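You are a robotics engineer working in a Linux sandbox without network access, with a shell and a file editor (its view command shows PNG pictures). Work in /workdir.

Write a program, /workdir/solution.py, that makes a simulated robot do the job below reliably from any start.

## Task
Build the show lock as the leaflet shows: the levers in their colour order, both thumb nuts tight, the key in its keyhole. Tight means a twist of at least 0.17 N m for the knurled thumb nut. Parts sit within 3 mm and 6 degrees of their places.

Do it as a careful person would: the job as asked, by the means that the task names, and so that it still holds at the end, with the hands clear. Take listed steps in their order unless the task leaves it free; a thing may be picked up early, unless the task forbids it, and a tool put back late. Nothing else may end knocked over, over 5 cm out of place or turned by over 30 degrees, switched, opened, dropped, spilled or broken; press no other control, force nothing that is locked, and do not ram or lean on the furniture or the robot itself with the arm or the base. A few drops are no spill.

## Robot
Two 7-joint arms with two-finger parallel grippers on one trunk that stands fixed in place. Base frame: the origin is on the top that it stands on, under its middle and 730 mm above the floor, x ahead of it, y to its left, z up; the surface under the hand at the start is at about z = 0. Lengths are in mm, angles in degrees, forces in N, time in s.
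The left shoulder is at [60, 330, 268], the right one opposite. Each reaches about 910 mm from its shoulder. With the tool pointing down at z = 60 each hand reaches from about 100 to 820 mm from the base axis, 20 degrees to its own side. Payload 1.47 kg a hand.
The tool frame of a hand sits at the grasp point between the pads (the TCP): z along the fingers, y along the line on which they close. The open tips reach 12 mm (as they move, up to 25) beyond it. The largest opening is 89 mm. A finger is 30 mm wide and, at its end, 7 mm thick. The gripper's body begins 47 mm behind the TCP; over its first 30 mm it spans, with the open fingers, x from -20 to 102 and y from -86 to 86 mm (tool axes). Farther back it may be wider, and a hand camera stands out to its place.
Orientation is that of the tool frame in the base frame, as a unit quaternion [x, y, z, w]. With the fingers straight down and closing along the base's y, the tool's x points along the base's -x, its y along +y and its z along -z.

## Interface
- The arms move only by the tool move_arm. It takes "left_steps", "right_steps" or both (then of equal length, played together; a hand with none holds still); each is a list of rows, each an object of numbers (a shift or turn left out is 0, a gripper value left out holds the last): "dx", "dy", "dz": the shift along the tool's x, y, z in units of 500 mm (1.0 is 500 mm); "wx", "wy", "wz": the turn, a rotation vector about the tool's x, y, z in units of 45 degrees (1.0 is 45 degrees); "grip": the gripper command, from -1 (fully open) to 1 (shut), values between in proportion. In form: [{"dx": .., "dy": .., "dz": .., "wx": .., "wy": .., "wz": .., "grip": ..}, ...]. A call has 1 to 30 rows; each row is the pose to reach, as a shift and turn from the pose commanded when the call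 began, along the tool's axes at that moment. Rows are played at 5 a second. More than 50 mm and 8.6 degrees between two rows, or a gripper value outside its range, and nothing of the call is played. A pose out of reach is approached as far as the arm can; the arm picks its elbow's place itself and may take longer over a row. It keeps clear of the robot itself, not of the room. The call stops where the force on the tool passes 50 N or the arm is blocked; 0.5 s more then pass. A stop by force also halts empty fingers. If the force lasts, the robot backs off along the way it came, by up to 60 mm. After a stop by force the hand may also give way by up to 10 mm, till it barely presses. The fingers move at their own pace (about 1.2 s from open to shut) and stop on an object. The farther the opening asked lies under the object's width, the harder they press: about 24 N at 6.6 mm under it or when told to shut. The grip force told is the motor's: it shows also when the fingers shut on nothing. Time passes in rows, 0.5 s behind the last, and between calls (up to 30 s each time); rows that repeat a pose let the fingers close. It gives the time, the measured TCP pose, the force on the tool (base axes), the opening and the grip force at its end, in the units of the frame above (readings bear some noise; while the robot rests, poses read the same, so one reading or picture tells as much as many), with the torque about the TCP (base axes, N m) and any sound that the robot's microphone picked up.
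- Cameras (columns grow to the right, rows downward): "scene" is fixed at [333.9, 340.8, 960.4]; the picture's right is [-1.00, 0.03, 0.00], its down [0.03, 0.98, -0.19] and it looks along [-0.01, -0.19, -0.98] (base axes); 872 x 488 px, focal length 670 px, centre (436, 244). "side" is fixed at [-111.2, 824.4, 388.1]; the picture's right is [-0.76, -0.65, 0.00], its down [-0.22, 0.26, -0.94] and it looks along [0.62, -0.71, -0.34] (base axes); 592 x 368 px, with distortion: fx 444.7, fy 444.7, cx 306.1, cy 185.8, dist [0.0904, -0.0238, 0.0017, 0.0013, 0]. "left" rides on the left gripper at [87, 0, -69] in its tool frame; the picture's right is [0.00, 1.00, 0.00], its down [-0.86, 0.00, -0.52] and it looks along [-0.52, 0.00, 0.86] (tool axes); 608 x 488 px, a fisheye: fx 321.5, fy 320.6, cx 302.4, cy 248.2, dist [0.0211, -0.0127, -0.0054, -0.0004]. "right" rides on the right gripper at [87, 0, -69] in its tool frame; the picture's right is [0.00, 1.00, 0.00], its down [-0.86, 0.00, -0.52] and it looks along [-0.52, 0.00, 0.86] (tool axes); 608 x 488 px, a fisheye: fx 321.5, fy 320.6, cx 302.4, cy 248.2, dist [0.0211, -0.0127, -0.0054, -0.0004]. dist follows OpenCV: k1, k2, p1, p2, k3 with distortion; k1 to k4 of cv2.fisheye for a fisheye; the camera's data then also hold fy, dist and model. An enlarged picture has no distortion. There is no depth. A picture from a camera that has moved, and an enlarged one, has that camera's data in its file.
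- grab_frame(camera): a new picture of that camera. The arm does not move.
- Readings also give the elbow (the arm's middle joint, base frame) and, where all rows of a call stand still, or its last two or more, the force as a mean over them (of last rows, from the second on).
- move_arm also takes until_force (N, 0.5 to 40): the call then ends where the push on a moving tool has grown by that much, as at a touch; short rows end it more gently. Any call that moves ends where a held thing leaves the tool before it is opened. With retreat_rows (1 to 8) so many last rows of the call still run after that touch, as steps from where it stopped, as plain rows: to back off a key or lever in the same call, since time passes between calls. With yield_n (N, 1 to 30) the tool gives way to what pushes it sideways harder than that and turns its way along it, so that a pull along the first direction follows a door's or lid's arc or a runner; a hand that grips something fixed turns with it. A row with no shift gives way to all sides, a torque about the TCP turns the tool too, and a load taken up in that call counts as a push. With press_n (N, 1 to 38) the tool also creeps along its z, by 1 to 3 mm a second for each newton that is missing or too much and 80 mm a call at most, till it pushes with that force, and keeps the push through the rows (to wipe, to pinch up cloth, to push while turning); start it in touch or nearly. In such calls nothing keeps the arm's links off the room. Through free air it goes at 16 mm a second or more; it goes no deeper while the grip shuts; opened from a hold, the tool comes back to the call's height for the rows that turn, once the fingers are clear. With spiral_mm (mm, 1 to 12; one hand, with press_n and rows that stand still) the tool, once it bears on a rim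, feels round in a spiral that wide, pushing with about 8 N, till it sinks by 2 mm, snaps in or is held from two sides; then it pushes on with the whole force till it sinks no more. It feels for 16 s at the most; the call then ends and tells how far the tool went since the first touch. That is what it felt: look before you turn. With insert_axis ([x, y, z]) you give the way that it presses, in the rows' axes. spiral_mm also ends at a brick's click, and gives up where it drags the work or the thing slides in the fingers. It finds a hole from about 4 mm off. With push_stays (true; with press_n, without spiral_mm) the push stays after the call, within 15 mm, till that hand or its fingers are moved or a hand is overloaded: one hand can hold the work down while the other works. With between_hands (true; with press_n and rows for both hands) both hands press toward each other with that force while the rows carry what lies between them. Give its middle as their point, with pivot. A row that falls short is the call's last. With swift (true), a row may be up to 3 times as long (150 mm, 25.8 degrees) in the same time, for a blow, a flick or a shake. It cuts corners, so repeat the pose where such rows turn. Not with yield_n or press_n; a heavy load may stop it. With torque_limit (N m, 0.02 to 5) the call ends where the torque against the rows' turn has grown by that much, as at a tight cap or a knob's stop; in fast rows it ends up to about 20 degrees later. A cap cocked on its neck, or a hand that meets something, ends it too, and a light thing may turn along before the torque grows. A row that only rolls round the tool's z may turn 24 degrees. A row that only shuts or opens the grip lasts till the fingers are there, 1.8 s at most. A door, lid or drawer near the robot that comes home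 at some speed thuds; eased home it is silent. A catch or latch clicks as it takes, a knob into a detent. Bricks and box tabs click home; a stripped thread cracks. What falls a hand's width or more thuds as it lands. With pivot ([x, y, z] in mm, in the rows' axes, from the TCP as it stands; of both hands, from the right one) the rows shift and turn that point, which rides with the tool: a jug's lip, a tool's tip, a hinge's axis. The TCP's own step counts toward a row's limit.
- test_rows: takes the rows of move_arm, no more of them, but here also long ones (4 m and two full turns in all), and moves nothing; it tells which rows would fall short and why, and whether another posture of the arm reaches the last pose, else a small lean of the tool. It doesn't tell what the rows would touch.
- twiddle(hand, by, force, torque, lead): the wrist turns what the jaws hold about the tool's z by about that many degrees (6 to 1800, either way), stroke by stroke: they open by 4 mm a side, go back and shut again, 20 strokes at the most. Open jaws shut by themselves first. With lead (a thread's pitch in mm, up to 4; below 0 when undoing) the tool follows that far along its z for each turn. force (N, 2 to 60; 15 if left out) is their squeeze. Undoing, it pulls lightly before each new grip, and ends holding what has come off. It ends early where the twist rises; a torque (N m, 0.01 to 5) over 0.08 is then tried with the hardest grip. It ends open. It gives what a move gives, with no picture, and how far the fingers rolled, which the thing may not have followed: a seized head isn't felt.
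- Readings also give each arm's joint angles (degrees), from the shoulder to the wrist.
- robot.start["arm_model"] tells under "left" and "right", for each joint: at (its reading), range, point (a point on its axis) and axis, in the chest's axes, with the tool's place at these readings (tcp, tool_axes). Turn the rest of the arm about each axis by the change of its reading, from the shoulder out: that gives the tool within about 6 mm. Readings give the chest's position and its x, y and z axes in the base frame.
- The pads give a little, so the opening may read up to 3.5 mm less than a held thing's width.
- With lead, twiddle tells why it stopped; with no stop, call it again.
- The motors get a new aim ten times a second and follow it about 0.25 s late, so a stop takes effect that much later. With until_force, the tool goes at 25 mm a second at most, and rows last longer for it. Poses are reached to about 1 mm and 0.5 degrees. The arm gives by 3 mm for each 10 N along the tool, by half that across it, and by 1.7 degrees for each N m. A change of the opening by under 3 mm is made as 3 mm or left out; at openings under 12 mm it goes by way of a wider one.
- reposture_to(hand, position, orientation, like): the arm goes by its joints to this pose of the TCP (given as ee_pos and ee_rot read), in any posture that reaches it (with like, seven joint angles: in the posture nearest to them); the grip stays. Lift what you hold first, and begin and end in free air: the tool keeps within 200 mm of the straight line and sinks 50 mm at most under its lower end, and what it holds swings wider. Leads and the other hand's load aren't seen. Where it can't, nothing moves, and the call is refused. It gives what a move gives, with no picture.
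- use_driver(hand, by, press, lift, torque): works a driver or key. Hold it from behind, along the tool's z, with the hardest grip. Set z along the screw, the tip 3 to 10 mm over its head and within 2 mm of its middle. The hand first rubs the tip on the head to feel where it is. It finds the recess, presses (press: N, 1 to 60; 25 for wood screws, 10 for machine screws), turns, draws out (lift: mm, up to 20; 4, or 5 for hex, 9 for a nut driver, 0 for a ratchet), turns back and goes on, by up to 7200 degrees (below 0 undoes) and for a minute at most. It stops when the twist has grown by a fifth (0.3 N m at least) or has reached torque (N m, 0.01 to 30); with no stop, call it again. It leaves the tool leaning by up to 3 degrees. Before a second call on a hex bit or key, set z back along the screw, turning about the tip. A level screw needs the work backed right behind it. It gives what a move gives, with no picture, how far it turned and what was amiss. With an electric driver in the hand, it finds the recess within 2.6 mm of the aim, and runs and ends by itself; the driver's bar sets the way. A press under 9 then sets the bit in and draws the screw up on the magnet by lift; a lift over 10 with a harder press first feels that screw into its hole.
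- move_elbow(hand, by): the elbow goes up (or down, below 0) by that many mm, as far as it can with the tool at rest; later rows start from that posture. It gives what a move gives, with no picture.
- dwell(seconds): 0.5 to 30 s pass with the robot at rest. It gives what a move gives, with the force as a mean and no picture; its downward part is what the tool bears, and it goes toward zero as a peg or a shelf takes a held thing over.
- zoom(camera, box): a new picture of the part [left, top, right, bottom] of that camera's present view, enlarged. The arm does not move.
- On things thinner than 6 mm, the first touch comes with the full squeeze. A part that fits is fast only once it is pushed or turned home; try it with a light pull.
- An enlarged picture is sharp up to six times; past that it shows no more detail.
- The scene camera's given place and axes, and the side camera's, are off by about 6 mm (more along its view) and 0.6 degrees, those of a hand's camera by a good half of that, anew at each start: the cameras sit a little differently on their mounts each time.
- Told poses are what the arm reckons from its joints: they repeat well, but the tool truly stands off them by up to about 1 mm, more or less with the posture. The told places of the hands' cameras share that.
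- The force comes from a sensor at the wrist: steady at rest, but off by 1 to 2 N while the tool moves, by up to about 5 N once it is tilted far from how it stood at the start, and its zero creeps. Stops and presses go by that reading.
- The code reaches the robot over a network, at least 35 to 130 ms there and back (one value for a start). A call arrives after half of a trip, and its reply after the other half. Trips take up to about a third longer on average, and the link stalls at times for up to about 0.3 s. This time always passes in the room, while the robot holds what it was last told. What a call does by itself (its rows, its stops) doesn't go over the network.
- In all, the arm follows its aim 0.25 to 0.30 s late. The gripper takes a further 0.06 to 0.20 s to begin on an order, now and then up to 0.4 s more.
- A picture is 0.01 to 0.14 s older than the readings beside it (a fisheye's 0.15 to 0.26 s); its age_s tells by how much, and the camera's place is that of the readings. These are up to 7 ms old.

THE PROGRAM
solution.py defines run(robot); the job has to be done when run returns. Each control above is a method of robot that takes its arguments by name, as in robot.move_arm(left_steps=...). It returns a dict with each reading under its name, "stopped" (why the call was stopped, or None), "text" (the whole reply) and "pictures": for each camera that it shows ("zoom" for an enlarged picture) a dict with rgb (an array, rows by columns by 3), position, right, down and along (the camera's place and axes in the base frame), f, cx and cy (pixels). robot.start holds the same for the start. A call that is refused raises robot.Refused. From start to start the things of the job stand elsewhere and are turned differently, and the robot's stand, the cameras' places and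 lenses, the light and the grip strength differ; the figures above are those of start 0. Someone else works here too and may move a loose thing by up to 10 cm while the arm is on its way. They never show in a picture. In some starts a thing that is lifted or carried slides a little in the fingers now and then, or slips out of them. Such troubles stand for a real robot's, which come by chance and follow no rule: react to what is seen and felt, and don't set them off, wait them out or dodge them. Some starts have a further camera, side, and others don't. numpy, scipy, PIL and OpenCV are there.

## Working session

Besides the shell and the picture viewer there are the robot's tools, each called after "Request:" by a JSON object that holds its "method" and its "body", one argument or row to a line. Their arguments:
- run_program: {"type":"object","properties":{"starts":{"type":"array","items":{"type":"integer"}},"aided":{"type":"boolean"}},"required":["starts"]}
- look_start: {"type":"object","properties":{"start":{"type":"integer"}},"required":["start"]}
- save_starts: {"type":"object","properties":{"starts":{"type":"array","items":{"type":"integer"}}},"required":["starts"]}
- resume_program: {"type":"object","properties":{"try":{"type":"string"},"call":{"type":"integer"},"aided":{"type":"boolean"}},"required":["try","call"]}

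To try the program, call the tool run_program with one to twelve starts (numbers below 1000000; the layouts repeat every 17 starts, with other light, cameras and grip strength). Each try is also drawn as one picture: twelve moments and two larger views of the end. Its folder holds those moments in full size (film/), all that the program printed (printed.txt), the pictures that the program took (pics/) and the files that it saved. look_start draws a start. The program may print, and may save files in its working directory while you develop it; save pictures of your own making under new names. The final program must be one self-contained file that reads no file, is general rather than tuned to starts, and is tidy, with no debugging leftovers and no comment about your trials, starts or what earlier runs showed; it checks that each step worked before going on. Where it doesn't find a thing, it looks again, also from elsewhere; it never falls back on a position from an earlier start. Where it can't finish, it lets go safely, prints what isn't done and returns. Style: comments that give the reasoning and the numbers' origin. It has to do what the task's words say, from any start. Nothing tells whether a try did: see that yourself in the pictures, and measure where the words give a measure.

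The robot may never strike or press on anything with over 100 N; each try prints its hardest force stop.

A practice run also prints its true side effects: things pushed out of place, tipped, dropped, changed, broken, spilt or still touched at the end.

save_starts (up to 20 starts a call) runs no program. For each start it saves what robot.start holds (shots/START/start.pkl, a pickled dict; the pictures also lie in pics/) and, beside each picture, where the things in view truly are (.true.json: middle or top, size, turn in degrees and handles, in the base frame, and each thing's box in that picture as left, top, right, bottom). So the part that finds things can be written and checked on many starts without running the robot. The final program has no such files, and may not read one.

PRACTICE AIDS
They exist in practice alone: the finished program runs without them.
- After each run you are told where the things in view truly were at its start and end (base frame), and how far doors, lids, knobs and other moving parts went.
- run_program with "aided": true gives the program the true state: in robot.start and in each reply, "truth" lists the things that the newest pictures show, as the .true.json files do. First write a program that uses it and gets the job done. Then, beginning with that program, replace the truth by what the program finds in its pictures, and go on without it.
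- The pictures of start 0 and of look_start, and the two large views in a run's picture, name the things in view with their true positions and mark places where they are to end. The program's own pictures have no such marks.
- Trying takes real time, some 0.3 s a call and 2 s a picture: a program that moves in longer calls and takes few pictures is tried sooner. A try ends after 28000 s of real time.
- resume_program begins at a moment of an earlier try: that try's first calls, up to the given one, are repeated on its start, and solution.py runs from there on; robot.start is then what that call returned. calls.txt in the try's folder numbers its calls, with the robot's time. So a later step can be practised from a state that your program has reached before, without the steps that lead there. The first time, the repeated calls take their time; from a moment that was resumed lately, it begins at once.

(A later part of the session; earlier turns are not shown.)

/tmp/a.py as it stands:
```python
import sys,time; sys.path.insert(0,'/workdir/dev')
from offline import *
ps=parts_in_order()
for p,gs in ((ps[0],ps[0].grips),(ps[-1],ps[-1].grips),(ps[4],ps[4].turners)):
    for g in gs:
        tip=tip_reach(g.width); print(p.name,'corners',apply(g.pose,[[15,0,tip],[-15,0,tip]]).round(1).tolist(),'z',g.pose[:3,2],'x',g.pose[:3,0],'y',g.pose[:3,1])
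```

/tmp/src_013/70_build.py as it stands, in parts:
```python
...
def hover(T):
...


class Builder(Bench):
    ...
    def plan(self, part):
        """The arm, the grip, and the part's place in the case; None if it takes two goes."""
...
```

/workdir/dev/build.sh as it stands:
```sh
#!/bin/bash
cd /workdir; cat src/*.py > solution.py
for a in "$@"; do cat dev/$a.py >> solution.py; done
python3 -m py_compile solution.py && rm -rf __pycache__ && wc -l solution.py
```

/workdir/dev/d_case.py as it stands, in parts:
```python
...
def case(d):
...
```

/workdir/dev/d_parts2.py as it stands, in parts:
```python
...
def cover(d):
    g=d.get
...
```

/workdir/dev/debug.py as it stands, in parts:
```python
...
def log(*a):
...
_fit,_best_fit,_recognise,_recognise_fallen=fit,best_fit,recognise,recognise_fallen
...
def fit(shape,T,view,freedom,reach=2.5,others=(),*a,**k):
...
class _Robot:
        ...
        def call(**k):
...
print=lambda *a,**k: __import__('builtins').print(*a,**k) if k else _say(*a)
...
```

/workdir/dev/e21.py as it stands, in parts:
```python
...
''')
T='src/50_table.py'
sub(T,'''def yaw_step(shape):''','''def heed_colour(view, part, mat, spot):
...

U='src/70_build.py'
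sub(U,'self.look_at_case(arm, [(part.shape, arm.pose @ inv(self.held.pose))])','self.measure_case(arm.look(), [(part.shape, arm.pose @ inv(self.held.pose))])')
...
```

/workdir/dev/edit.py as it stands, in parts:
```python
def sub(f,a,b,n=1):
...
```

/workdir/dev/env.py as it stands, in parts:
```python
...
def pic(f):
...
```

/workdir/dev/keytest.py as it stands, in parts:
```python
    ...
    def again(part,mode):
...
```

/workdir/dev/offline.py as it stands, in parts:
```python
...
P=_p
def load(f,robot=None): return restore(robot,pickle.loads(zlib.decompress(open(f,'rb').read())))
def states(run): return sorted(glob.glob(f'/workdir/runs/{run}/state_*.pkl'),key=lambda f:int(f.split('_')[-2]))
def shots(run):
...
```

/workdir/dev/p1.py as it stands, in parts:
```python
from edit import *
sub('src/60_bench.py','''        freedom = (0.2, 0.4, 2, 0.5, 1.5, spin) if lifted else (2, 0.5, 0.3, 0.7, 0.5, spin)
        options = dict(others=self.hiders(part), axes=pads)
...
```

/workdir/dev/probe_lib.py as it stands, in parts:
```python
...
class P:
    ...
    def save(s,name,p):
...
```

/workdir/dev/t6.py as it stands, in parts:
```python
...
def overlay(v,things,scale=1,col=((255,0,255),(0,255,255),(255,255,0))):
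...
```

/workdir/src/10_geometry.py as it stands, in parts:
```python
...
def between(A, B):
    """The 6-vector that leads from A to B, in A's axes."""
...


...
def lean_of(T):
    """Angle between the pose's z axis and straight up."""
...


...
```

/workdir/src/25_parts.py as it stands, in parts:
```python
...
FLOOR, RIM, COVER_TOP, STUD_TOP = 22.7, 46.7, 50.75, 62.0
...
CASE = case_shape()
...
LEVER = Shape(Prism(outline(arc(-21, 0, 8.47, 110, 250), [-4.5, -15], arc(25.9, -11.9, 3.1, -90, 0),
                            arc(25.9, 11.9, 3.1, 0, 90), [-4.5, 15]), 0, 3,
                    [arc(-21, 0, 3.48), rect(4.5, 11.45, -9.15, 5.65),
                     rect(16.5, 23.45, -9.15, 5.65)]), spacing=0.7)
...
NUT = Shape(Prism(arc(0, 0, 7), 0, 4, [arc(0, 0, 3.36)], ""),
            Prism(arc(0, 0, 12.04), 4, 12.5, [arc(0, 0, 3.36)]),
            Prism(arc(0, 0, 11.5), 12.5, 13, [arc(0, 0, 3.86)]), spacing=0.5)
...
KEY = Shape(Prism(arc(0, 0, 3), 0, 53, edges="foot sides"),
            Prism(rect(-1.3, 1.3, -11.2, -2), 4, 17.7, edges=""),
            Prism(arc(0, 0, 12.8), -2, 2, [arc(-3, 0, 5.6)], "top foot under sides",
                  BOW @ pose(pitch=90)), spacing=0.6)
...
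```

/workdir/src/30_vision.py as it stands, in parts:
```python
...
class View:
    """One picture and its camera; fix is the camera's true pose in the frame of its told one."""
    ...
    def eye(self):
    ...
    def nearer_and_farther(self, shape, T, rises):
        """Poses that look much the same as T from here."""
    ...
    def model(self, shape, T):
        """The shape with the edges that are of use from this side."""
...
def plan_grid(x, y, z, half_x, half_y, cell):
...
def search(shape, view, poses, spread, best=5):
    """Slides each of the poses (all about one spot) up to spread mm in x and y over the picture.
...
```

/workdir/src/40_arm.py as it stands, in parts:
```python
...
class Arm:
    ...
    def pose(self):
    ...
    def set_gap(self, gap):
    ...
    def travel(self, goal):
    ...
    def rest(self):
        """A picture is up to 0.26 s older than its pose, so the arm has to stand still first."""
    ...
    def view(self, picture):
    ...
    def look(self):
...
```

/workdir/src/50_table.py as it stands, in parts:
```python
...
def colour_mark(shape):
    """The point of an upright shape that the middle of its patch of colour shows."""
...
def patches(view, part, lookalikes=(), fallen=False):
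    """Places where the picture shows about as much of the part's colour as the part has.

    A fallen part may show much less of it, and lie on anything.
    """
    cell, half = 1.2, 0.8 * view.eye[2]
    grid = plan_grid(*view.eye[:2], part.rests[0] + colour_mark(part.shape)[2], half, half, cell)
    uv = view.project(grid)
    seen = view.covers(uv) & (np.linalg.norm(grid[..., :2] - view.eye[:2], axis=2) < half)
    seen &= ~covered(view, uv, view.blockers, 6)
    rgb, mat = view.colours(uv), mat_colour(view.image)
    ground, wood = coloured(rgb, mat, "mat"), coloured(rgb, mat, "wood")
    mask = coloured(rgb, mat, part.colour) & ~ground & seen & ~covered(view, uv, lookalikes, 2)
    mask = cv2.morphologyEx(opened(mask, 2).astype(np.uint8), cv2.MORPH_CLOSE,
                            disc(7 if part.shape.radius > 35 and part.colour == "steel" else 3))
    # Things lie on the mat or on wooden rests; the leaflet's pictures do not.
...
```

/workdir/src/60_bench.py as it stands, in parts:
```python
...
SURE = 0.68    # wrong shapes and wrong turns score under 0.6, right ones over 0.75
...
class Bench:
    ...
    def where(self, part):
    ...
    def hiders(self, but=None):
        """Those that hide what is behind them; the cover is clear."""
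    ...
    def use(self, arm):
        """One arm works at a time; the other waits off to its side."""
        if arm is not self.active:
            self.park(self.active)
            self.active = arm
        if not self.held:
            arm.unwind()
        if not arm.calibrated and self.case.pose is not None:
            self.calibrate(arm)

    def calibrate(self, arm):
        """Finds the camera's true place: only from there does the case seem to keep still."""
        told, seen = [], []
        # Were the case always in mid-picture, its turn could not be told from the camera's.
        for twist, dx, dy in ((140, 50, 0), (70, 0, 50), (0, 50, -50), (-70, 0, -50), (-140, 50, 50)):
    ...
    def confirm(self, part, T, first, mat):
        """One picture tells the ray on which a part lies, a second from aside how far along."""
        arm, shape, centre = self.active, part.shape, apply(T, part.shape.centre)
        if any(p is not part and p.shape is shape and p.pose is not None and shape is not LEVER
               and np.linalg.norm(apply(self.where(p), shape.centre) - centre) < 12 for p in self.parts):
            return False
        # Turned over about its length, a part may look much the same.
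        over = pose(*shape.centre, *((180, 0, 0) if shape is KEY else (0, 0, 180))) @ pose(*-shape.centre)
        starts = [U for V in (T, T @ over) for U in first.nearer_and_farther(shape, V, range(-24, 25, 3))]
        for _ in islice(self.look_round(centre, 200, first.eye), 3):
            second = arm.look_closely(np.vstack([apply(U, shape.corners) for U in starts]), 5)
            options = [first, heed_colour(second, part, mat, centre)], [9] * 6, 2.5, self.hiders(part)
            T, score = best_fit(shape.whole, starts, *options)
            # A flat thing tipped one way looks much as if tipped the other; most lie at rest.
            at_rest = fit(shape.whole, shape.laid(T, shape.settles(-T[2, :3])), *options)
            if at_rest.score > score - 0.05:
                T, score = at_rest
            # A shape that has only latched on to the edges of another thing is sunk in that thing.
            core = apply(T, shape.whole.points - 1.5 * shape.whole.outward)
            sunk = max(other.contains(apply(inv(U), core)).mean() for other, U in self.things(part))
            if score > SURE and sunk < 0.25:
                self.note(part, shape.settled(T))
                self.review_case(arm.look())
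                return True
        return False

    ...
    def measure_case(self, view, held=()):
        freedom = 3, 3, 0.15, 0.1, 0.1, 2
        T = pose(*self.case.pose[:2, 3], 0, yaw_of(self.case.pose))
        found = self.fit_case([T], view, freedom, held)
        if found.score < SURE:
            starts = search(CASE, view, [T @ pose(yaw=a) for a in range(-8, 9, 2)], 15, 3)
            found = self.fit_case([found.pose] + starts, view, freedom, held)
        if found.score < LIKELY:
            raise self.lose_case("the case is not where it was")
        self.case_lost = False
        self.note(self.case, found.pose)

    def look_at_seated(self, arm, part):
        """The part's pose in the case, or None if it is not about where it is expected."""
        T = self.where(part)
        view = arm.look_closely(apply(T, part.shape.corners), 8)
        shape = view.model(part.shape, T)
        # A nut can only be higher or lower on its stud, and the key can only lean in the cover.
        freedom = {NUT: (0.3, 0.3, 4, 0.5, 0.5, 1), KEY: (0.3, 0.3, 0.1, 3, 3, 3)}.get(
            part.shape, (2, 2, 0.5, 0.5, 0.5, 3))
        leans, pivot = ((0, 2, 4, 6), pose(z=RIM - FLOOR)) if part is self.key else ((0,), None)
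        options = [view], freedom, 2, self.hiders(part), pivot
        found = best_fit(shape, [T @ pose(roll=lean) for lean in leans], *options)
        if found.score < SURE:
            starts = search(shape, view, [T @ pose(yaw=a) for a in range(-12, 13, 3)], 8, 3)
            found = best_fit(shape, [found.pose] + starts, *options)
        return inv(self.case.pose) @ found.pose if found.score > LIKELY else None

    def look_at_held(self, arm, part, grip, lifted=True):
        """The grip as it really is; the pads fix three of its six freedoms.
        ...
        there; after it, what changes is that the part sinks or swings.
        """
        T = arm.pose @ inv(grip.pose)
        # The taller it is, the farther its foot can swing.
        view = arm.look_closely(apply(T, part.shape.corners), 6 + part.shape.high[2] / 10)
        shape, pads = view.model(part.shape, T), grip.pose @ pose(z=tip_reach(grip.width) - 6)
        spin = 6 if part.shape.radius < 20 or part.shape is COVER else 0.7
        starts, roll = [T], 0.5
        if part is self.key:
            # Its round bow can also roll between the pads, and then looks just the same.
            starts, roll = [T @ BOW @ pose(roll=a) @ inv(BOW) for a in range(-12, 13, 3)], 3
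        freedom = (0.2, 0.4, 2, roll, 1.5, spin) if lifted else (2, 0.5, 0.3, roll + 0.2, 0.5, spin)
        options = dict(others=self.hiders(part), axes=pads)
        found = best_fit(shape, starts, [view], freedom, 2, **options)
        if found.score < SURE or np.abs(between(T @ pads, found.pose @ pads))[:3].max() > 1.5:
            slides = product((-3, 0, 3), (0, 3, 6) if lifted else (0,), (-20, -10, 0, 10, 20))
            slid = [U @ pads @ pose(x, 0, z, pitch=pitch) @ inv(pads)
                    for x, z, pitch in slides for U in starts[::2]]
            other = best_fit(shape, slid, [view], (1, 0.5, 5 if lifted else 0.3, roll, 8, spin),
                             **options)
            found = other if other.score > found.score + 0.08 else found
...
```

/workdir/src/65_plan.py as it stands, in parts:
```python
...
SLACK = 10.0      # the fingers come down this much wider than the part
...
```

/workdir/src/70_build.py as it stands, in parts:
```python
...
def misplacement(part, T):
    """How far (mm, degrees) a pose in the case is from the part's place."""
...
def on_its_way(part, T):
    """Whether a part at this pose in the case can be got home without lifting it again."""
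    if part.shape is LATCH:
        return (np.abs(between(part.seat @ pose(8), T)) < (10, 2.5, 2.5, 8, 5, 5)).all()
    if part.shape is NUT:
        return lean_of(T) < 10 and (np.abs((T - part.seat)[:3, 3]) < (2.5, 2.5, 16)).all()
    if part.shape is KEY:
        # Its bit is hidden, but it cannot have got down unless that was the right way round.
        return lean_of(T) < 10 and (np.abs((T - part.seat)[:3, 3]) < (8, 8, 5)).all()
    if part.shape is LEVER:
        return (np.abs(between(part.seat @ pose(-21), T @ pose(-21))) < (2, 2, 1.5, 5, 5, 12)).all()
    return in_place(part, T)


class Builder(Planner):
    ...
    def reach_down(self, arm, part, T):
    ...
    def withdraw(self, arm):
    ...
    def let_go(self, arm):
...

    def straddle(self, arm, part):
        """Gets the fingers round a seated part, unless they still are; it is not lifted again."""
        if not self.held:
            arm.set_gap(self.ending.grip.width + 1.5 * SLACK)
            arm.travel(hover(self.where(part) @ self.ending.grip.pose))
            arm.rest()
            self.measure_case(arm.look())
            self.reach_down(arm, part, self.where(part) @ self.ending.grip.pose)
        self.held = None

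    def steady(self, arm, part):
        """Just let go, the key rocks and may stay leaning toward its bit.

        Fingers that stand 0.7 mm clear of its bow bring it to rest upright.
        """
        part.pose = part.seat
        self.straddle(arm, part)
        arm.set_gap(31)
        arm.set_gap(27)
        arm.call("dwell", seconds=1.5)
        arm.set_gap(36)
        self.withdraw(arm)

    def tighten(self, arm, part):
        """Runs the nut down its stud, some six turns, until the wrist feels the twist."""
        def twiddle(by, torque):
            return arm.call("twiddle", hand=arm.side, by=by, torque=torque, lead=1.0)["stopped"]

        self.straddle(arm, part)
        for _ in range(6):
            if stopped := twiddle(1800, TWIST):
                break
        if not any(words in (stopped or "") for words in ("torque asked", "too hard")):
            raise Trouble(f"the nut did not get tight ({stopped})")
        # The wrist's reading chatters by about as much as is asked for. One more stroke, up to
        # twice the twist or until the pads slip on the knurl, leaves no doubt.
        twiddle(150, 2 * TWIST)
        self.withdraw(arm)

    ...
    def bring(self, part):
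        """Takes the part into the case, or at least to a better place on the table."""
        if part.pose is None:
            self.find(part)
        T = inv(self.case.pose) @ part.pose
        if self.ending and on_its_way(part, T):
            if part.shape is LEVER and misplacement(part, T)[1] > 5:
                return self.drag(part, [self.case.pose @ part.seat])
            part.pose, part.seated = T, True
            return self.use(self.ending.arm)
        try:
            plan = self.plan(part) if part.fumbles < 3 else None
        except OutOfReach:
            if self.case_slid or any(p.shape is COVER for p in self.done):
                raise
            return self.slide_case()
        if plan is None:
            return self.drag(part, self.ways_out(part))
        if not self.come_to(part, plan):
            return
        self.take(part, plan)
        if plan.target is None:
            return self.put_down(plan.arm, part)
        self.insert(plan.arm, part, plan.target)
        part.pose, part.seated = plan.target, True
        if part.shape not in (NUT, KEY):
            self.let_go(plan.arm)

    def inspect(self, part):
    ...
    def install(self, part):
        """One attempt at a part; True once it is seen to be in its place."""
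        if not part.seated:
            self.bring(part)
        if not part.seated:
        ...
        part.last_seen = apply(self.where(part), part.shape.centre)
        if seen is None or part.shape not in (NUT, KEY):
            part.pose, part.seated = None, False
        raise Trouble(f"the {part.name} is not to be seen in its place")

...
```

```bash
cd /workdir/dev && cat > t_held.py <<'EOF'
from offline import *
import sys
run=sys.argv[1]; sh=shots(run); L=open(f'/workdir/runs/{run}/log.txt').read().split('\n')
b=load(states(run)[-1]); key=b.key; key.pose=None; key.seated=False
out=[];prev=None
for i,l in enumerate(L):
    m=re.match(r'\[\d+s c(\d+)\] look_at_held key change \[(.*)\] gap (.*)',l)
    if not m: continue
    c=int(m[1]); old=re.search(r'fit KEYw? (\S+) (.*)',L[i-1])
    if c+1 not in sh or 'zoom' in sh[c+1]: continue
    side=sh[c+1].split('_')[-1][:-4]; arm=getattr(b,side); wide=pic(sh[c+1]); z=pic(sh[c])
    Tt=View(wide).told@inv(arm.mount); arm.readings=dict(arm.readings)
    arm.readings[side+'_ee_pos']=Tt[:3,3]; arm.readings[side+'_ee_rot']=Rotation.from_matrix(Tt[:3,:3]).as_quat(); arm.readings[side+'_finger_gap']=float(m[3])
    arm.look_closely=lambda *a: arm.view(z)
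    g=min(key.grips,key=lambda g:np.abs(between(b.case.pose@key.seat@g.pose,Tt)[3:]).max())
    sc=[]; bf=best_fit
    def spy(*a,**k):
        f=bf(*a,**k); sc.append(round(f.score,2)); return f
    best_fit=spy
    try: r=b.look_at_held(arm,key,g); d=between(Tt@inv(g.pose),Tt@inv(r.pose))
    except Trouble: d=None
    best_fit=bf
    print(c,'tilt',round(180-lean_of(Tt)),'old',old[1],old[2],'new',sc,P(Tt@inv(r.pose)),None if d is None else np.round(d,1))
    if str(c) in sys.argv[2:]: out.append(overlay(arm.view(z),[(KEY.whole,Tt@inv(r.pose))]))
if out: Image.fromarray(np.hstack([cv2.resize(o,(500,500)) for o in out])).save('/tmp/k.png')
EOF
python3 t_held.py 024_start88; python3 t_held.py 024_start92 | tail -32
```

```text
224 tilt 0 old 0.97 (216.9,126.0,98.2 y-7.9 l0.1) new [] (217.7,126.0,99.3 y-7.8 l0.5) [-0.6 -0.1  0.5 -0.3  0.5 -0.1]
229 tilt 0 old 0.93 (216.3,126.0,54.4 y-7.6 l0.1) new [] (217.1,126.0,55.6 y-7.4 l0.6) [-0.6 -0.   0.5 -0.3  0.5 -0.1]
259 tilt 0 old 0.95 (220.3,124.6,99.5 y-7.9 l0.4) new [] (221.2,124.6,100.7 y-7.8 l0.2) [-0.3  0.   1.1 -0.2  0.2 -0.2]
264 tilt 0 old 0.93 (219.7,125.6,55.2 y-7.6 l0.4) new [] (220.7,125.6,56.6 y-7.3 l0.2) [-0.3 -0.   1.1 -0.2  0.2 -0.2]
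291 tilt 0 old 0.65 (220.6,125.4,100.6 y-7.5 l1.0) new [] (220.1,120.8,100.2 y-7.6 l4.1) [-0.5 -4.9  1.2 -4.5  0.4  0. ]
296 tilt 1 old 0.64 (220.9,124.6,53.7 y-7.5 l2.2) new [] (219.7,119.9,56.3 y-7.5 l4.3) [-0.5 -4.9  1.4 -4.5  0.5  0.1]
303 tilt 1 old 0.65 (219.7,124.1,55.6 y-7.4 l1.5) new [] (220.1,120.7,56.1 y-7.6 l3.9) [-1.6 -4.6  1.5 -4.3  1.5  0. ]
310 tilt 1 old 0.67 (218.5,125.4,54.7 y-7.4 l1.5) new [] (219.9,121.0,55.4 y-7.8 l3.8) [-1.  -4.7  1.3 -4.3  0.9 -0.2]
319 tilt 2 old 0.70 (222.1,125.3,53.4 y-7.4 l1.8) new [] (220.8,121.7,55.7 y-7.8 l3.5) [-2.7 -4.3  1.7 -4.   2.6 -0.1]
327 tilt 0 old 0.63 (219.1,125.4,56.4 y-7.5 l1.5) new [] (215.3,118.6,57.1 y-7.6 l6.6) [-3.5 -7.5  2.5 -6.9  1.4  0. ]
336 tilt 2 old 0.63 (217.9,124.8,54.0 y-7.7 l1.0) new [] (216.8,117.1,54.5 y-7.8 l6.9) [-2.3 -7.7  2.1 -7.  -0.3 -0.2]
374 tilt 45 old 0.80 (221.2,122.8,99.8 y-7.4 l1.7) new [] (221.5,122.6,99.8 y-7.9 l2.4) [ 1.7 -2.4  0.  -2.3 -1.4 -0.7]
379 tilt 45 old 0.81 (219.8,125.1,54.8 y-7.5 l0.6) new [] (219.9,125.1,54.8 y-7.9 l1.2) [ 1.8 -2.4 -0.  -2.3 -1.5 -0.8]
448 tilt 1 old 0.95 (216.7,126.4,99.8 y-7.9 l1.6) new [] (217.0,126.3,99.4 y-8.0 l1.8) [-2.3  0.7 -0.3  0.6  2.2  0.1]
453 tilt 2 old 0.93 (218.5,124.1,54.7 y-7.3 l0.4) new [] (218.7,124.0,54.4 y-7.5 l0.4) [-2.3  0.6 -0.3  0.6  2.3  0.1]
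481 tilt 0 old 0.93 (217.7,125.6,99.3 y-7.2 l0.5) new [] (217.1,125.8,100.1 y-7.3 l0.2) [ 0.1  0.1  0.4 -0.3 -0.   0. ]
486 tilt 1 old 0.92 (219.4,125.4,55.2 y-7.7 l0.3) new [] (218.8,125.6,56.1 y-7.9 l0.7) [ 0.   0.1  0.4 -0.3 -0.  -0. ]
576 tilt 46 old 0.77 (220.2,126.8,98.8 y-7.1 l1.1) new [] (222.4,126.9,99.4 y-7.0 l1.4) [-0.7  2.9 -0.2  2.6  0.7 -0.4]
581 tilt 46 old 0.82 (218.2,124.8,55.4 y-7.9 l0.2) new [] (220.0,124.4,55.6 y-7.8 l0.2) [-1.4  2.8 -0.1  2.5  1.3 -0.4]
589 tilt 46 old 0.85 (219.7,125.9,55.2 y-7.8 l1.0) new [] (220.1,125.8,55.4 y-7.0 l0.9) [-2.2  3.6  0.   3.2  1.7  0.1]
655 tilt 45 old 0.66 (202.9,128.3,102.9 y-7.5 l14.8) new [] (218.5,127.1,100.8 y-8.3 l1.5) [-1.4  1.8  1.2  1.4  0.3 -0.8]
660 tilt 48 old 0.77 (222.9,128.8,55.8 y-8.2 l2.6) new [] (224.4,129.0,55.7 y-6.7 l4.8) [-0.2  2.   1.6  1.3 -1.   1.5]
667 tilt 47 old 0.81 (219.7,125.2,54.8 y-7.8 l0.4) new [] (217.8,125.6,54.6 y-8.4 l0.2) [-3.6  1.7  1.7  1.2  1.6 -0.8]
272 tilt 0 old 0.94 (221.4,132.2,100.0 y99.8 l0.4) new [] (221.4,131.8,100.6 y99.7 l0.7) [ 0.6 -0.6  0.6 -0.4 -0.6  0.3]
277 tilt 1 old 0.96 (221.4,131.6,54.0 y99.7 l0.2) new [] (221.4,131.2,54.6 y99.5 l0.1) [ 0.4 -0.6  0.5 -0.4 -0.4  0.2]
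303 tilt 0 old 0.93 (221.8,132.1,99.5 y100.2 l0.5) new [] (221.8,131.7,100.1 y99.8 l0.7) [ 1.2 -0.5  0.8 -0.3 -1.1  0.4]
308 tilt 1 old 0.94 (221.5,131.3,55.2 y99.7 l0.1) new [] (221.5,130.8,55.9 y99.2 l0.3) [ 1.1 -0.5  0.8 -0.3 -1.1  0.4]
339 tilt 1 old 0.89 (221.7,132.0,99.6 y100.2 l0.6) new [] (221.7,131.4,100.3 y99.7 l0.8) [ 1.1  0.9  0.6  0.9 -1.1  0.5]
344 tilt 1 old 0.92 (221.6,130.8,55.2 y99.8 l0.1) new [] (221.6,130.3,55.9 y99.1 l0.3) [ 1.   0.9  0.7  0.9 -1.   0.4]
385 tilt 1 old 0.94 (221.2,131.9,99.3 y100.1 l0.7) new [] (221.2,131.5,99.9 y99.6 l0.9) [ 1.3  0.5  1.1  0.5 -1.2  0.5]
390 tilt 1 old 0.94 (221.3,131.7,54.6 y99.7 l0.1) new [] (221.3,131.2,55.2 y99.1 l0.3) [ 1.2  0.5  1.1  0.6 -1.1  0.5]
417 tilt 1 old 0.95 (221.5,132.0,99.4 y100.2 l1.1) new [] (221.5,131.9,99.6 y99.8 l1.2) [ 1.5  0.7  0.6  0.8 -1.5  0.6]
422 tilt 2 old 0.95 (220.6,131.2,55.1 y99.6 l0.3) new [] (220.7,131.1,55.2 y98.7 l0.3) [ 1.4  0.7  0.6  0.8 -1.4  0.5]
516 tilt 45 old 0.57 (221.8,132.0,98.9 y99.9 l1.3) new [] (229.4,134.9,99.3 y98.9 l6.9) [ 0.9 -8.1 -0.4 -6.8 -0.1 -0.7]
521 tilt 46 old 0.56 (219.4,141.5,55.6 y99.8 l8.4) new [] (228.3,134.5,55.2 y99.0 l7.0) [ 0.9 -7.9 -0.4 -6.8 -0.1 -0.6]
529 tilt 46 old 0.57 (219.6,143.3,55.9 y99.7 l8.2) new [] (228.6,136.4,55.6 y99.0 l7.0) [ 1.2 -7.9 -0.4 -6.8 -0.4 -0.6]
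536 tilt 45 old 0.57 (218.9,141.9,55.1 y99.6 l7.9) new [] (228.0,136.0,54.9 y99.1 l6.9) [ 2.  -7.9 -0.3 -6.8 -1.  -0.6]
543 tilt 46 old 0.59 (219.4,141.1,55.9 y99.6 l8.3) new [] (228.7,134.4,55.6 y99.0 l7.0) [ 0.8 -7.9 -0.4 -6.8  0.  -0.6]
551 tilt 46 old 0.56 (220.1,142.1,55.5 y99.7 l8.0) new [] (228.9,135.0,55.2 y101.4 l7.2) [ 0.6 -8.  -0.3 -7.   0.3  1.8]
558 tilt 46 old 0.57 (217.7,141.9,55.7 y99.5 l8.3) new [] (227.0,135.2,55.3 y101.4 l6.7) [ 1.1 -8.1 -0.3 -7.  -0.1  1.8]
```

```bash
cd /workdir/dev && cat > p2.py <<'EOF'
from edit import *
B='src/70_build.py'
between(B,'''    if part.shape is KEY:
        # Its bit is hidden''','''    if part.shape is LEVER:
        return (np.abs''','')
between(B,'''    def straddle(self''','''    def tighten(self''','''    def steady(self, arm):
        """Just let go, the key would rock and might stay leaning toward its bit.

        Fingers that stand 0.7 mm clear of its bow bring it to rest upright.
        """
        self.held = None
        arm.set_gap(31)
        arm.set_gap(27)
        arm.call("dwell", seconds=1.5)
        arm.set_gap(36)
        self.withdraw(arm)

''')
sub(B,'''        self.straddle(arm, part)
        for _ in range(6):''','''        if not self.held:
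            # The nut is on its stud already, so the fingers only have to get round it again.
            arm.set_gap(self.ending.grip.width + 1.5 * SLACK)
            arm.travel(hover(self.where(part) @ self.ending.grip.pose))
            arm.rest()
            self.measure_case(arm.look())
            self.reach_down(arm, part, self.where(part) @ self.ending.grip.pose)
        self.held = None
        for _ in range(6):''')
sub(B,'''        if part.shape not in (NUT, KEY):
            self.let_go(plan.arm)
''','''        if part is self.key:
            self.steady(plan.arm)
        elif part.shape is not NUT:
            self.let_go(plan.arm)
''')
sub(B,'''        if part.shape is KEY:
            self.steady(self.active, part)
''','')
sub(B,'''        if seen is None or part.shape not in (NUT, KEY):
            part.pose, part.seated = None, False
''','''        # A nut that stands too high is turned further, and a key that leans is put in afresh.
        if seen is not None and part is self.key:
            part.pose, part.seated = self.case.pose @ seen, False
        elif seen is None or part.shape is not NUT:
            part.pose, part.seated = None, False
''')
N='src/60_bench.py'
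between(N,'''        # A nut can only be higher or lower on its stud, and''','''        if found.score < SURE:
            starts = search(shape, view, [T @ pose(yaw=a) for a in range(-12, 13, 3)], 8, 3)
            found = best_fit(shape, [found.pose]''','''        starts, freedom, pivot = [T], (2, 2, 0.5, 0.5, 0.5, 3), None
        if part.shape is NUT:
            # It can only be higher or lower on its stud.
            freedom = 0.3, 0.3, 4, 0.5, 0.5, 1
        if part is self.key:
            # It can only lean, about a point halfway between its foot and its hole in the cover.
            freedom, pivot = (0.4, 0.4, 0.1, 3, 3, 3), pose(z=14)
            starts = [T @ pivot @ pose(roll=a, pitch=b) @ inv(pivot)
                      for a, b in product((0, 3, 6, -3), (0, 3, -3))]
        options = [view], freedom, 2, self.hiders(part), pivot
        found = best_fit(shape, starts, *options)
''')
sub(N,'''        # Turned over about its length, a part may look much the same.
        over = pose(*shape.centre, *((180, 0, 0) if shape is KEY else (0, 0, 180))) @ pose(*-shape.centre)
        starts = [U for V in (T, T @ over) for U in first.nearer_and_farther(shape, V, range(-24, 25, 3))]
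''','''        # Turned over about its length, a lying part may look much the same.
        turn = (180 * (lean_of(T) > 45), 0, 0) if shape is KEY else (0, 0, 180)
        over = T @ pose(*shape.centre, *turn) @ pose(*-shape.centre)
        starts = [U for V in (T, over) for U in first.nearer_and_farther(shape, V, range(-24, 25, 3))]
''')
sub('src/50_table.py','''    grid = plan_grid(*view.eye[:2], part.rests[0] + colour_mark(part.shape)[2], half, half, cell)
''','''    height = part.rests[0] + colour_mark(part.shape)[2]
    grid = plan_grid(*view.eye[:2], min(height, FLOOR) if fallen else height, half, half, cell)
''')
EOF
python3 p2.py && cat > t_seat.py <<'EOF'
from offline import *
import sys
for run in sys.argv[1:]:
  sh=shots(run); L=open(f'/workdir/runs/{run}/log.txt').read().split('\n')
  b=load(states(run)[-1]); key=b.key; key.pose=key.seat; key.seated=True; last=None; print(run)
  for i,l in enumerate(L):
    m=re.match(r'\[\d+s c(\d+)\] inspect >>> key (.*)',l)
    if not m: continue
    c=int(m[1]); j=max(j for j in range(i) if 'fit CASE' in L[j]); old=re.search(r'fit KEYw? (\S+)',L[i-1])
    if c-1 not in sh or c not in sh: continue
    side=sh[c-1].split('_')[-1][:-4]; arm=getattr(b,side); wide=pic(sh[c-1]); z=pic(sh[c])
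    Tt=View(wide).told@inv(arm.mount); arm.readings=dict(arm.readings)
    arm.readings[side+'_ee_pos']=Tt[:3,3]; arm.readings[side+'_ee_rot']=Rotation.from_matrix(Tt[:3,:3]).as_quat(); arm.readings[side+'_finger_gap']=36.
    arm.look_closely=lambda *a: arm.view(z)
    q=re.search(r'\((.*),(.*),(.*) y(\S+)',L[j]); b.case.pose=pose(float(q[1]),float(q[2]),0,float(q[4])); b.measure_case(arm.view(wide))
    r=b.look_at_seated(arm,key)
    sc=None if r is None else _fit(arm.view(z).model(KEY,b.case.pose@r),b.case.pose@r,[arm.view(z)],[.01]*6,2,b.hiders(key)).score if 0 else fit(arm.view(z).model(KEY,b.case.pose@r),b.case.pose@r,[arm.view(z)],[.01]*6,2,b.hiders(key)).score
    print(c,'old',old and old[1],m[2],'new',sc and round(sc,2),None if r is None else (np.round(misplacement(key,r),1),np.round(between(key.seat,r),1)))
EOF
python3 t_seat.py 024_start86 024_start88 024_start93 024_start97 | sed 's/array//g'
```

```text
024_start86
292 old 0.87 [0.3 0.2] [ 0.3 -0.1  0.   0.1 -0.1 -0. ] new 0.88 (([0.2, 0.2]), ([ 0.3,  0.1,  0. ,  0.2, -0.1,  0. ]))
326 old 0.90 [0.2 0.7] [ 0.2  0.1 -0.   0.2 -0.6  0.2] new 0.88 (([0.2, 0.6]), ([ 0.1,  0.1, -0. ,  0.2, -0.5,  0.2]))
357 old 0.88 [0.4 0.6] [ 0.3  0.4 -0.   0.1 -0.6  0.2] new 0.88 (([0.4, 0.5]), ([ 0.1,  0.4, -0. ,  0.1, -0.5,  0.2]))
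380 old 0.79 [2.  4.6] [-0.8  0.9  0.1  4.2  1.8  0.3] new 0.81 (([2., 5.]), ([-0.7,  1.2,  0.1,  4.6,  1.7,  0.7]))
411 old 0.60 [4.6 2.2] [ 5.4 -0.7  0.   0.1 -1.2  1.9] new 0.94 (([1.6, 3.9]), ([-1. ,  0.1,  0. ,  0.8,  3.8,  0.3]))
443 old 0.61 [5.2 3. ] [ 5.8 -2.4  0.  -1.6 -1.3 -2.2] new 0.9 (([1.6, 3.8]), ([-1. ,  0.1,  0. ,  0.6,  3.8,  0.4]))
024_start88
240 old 0.87 [0.4 0.5] [-0.1  0.5 -0.   0.2  0.4  0.2] new 0.87 (([0.4, 0.4]), ([-0. ,  0.5, -0. ,  0.2,  0.3,  0.2]))
275 old 0.91 [0.3 0.6] [-0.1  0.1 -0.   0.4  0.5  0.2] new 0.91 (([0.3, 0.6]), ([ 0. ,  0. , -0. ,  0.4,  0.4,  0.2]))
392 old 0.79 [1.3 4.7] [-0.5  1.8  0.1  4.6  0.   1.2] new 0.77 (([1.7, 3.7]), ([-0.6,  0.8,  0. ,  3.5,  0. ,  1.2]))
412 old 0.83 [3.1 3.2] [ 0.2 -1.6 -0.1  2.2 -0.8  2.2] new 0.82 (([1.9, 4.4]), ([-0.6,  1.1,  0. ,  4.2, -0.3,  1.3]))
429 old 0.80 [0.9 2.3] [ 0.8 -0.6  0.1 -0.1 -2.3 -0.1] new 0.82 (([1.2, 1.9]), ([ 0.2, -0.5,  0. ,  0. , -1.8, -0.4]))
465 old 0.88 [0.5 0.6] [ 0.3  0.5  0.   0.1 -0.5  0.2] new 0.88 (([0.5, 0.5]), ([ 0.3,  0.6,  0. ,  0.1, -0.5,  0.1]))
494 old 0.87 [0.4 0.5] [ 0.2  0.   0.   0.3  0.2 -0.3] new 0.88 (([0.5, 0.4]), ([ 0.4, -0. ,  0. ,  0.3,  0.1, -0.3]))
509 old 0.87 [0.5 0.5] [ 0.2  0.   0.   0.3  0.4 -0.3] new 0.87 (([0.5, 0.5]), ([ 0.4,  0. ,  0. ,  0.3,  0.2, -0.3]))
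689 old 0.83 [2.6 3.5] [ 0.4 -0.2 -0.   3.4 -0.1 -0.5] new 0.83 (([2. , 4.7]), ([ 0.5,  1.2,  0. ,  4.7, -0.2, -0.4]))
712 old 0.74 [0.5 1.8] [-0.4 -0.4  0.  -1.   1.2 -0.8] new 0.8 (([1.1, 1.4]), ([ 0.5, -0.3, -0. , -1.3,  0.6, -0.3]))
024_start93
215 old 0.82 [0.4 0.5] [-0.2 -0.1  0.   0.3  0.3  0.2] new 0.82 (([0.4, 0.4]), ([-0.2, -0.2,  0. ,  0.3,  0.3,  0.2]))
248 old 0.84 [0.4 0.8] [-0.2  0.3 -0.   0.1  0.7  0.2] new 0.83 (([0.5, 0.6]), ([-0. ,  0.4, -0. ,  0.1,  0.6,  0.2]))
281 old 0.83 [0.4 0.7] [-0.2  0.3 -0.   0.1  0.6  0.2] new 0.82 (([0.5, 0.6]), ([-0.1,  0.4, -0. ,  0. ,  0.6,  0.2]))
296 old 0.86 [0.1 0.6] [-0.3  0.1  0.   0.1  0.5  0.3] new 0.83 (([0.3, 0.5]), ([-0.1,  0.4, -0. ,  0.3,  0.4,  0.2]))
330 old 0.82 [0.4 0.3] [-0.3 -0.2  0.   0.2  0.3  0.1] new 0.82 (([0.2, 0.3]), ([-0.2, -0.1,  0. ,  0.2,  0.2,  0.1]))
361 old 0.84 [0.4 0.9] [-0.2  0.4 -0.   0.1  0.6  0.7] new 0.84 (([0.5, 0.9]), ([-0. ,  0.5, -0. ,  0.1,  0.5,  0.7]))
376 old 0.84 [0.3 0.9] [-0.1  0.5 -0.   0.3  0.5  0.6] new 0.83 (([0.4, 0.8]), ([-0. ,  0.5, -0. ,  0.3,  0.4,  0.7]))
024_start97
212 old 0.90 [0.1 0.6] [0.  0.3 0.  0.5 0.2 0.2] new 0.9 (([0.2, 0.6]), ([ 0.1,  0.3, -0. ,  0.5,  0.1,  0.2]))
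244 old 0.89 [0.1 0.4] [ 0.   0.4 -0.   0.4  0.   0.1] new 0.89 (([0.1, 0.4]), ([ 0. ,  0.4, -0. ,  0.4,  0. ,  0.1]))
274 old 0.90 [0.7 0.7] [ 0.3  0.7 -0.   0.  -0.7  0. ] new 0.92 (([0.7, 0.5]), ([ 0.1,  0.8, -0. ,  0.1, -0.5,  0.1]))
289 old 0.91 [0.7 0.3] [ 0.2  0.7 -0.   0.1 -0.2  0.1] new 0.91 (([0.7, 0.3]), ([ 0.1,  0.7, -0. ,  0.1, -0.2,  0.1]))
322 old 0.78 [0.5 0.9] [ 0.2 -0.   0.  -0.8 -0.4  0. ] new 0.93 (([0.9, 0.4]), ([ 0.2,  1. , -0. ,  0.2, -0.3,  0.1]))
351 old 0.89 [0.6 0.3] [ 0.2  0.7  0.   0.2 -0.1  0.2] new 0.88 (([0.6, 0.3]), ([ 0.2,  0.7, -0. ,  0.2, -0.1,  0.2]))
367 old 0.89 [0.6 0.3] [ 0.2  0.7  0.   0.2 -0.1  0.2] new 0.89 (([0.6, 0.3]), ([ 0.3,  0.8, -0. ,  0.2, -0.1,  0.2]))
522 old 0.75 [0.9 1.2] [ 0.2 -0.8 -0.  -0.1 -1.   0.7] new 0.77 (([0.6, 1.4]), ([ 0. ,  0.2,  0. ,  0.8, -0.9,  0.7]))
```

```bash
cd /workdir && dev/build.sh debug && cp -r src keep/src_025
```

```text
2349 solution.py
```

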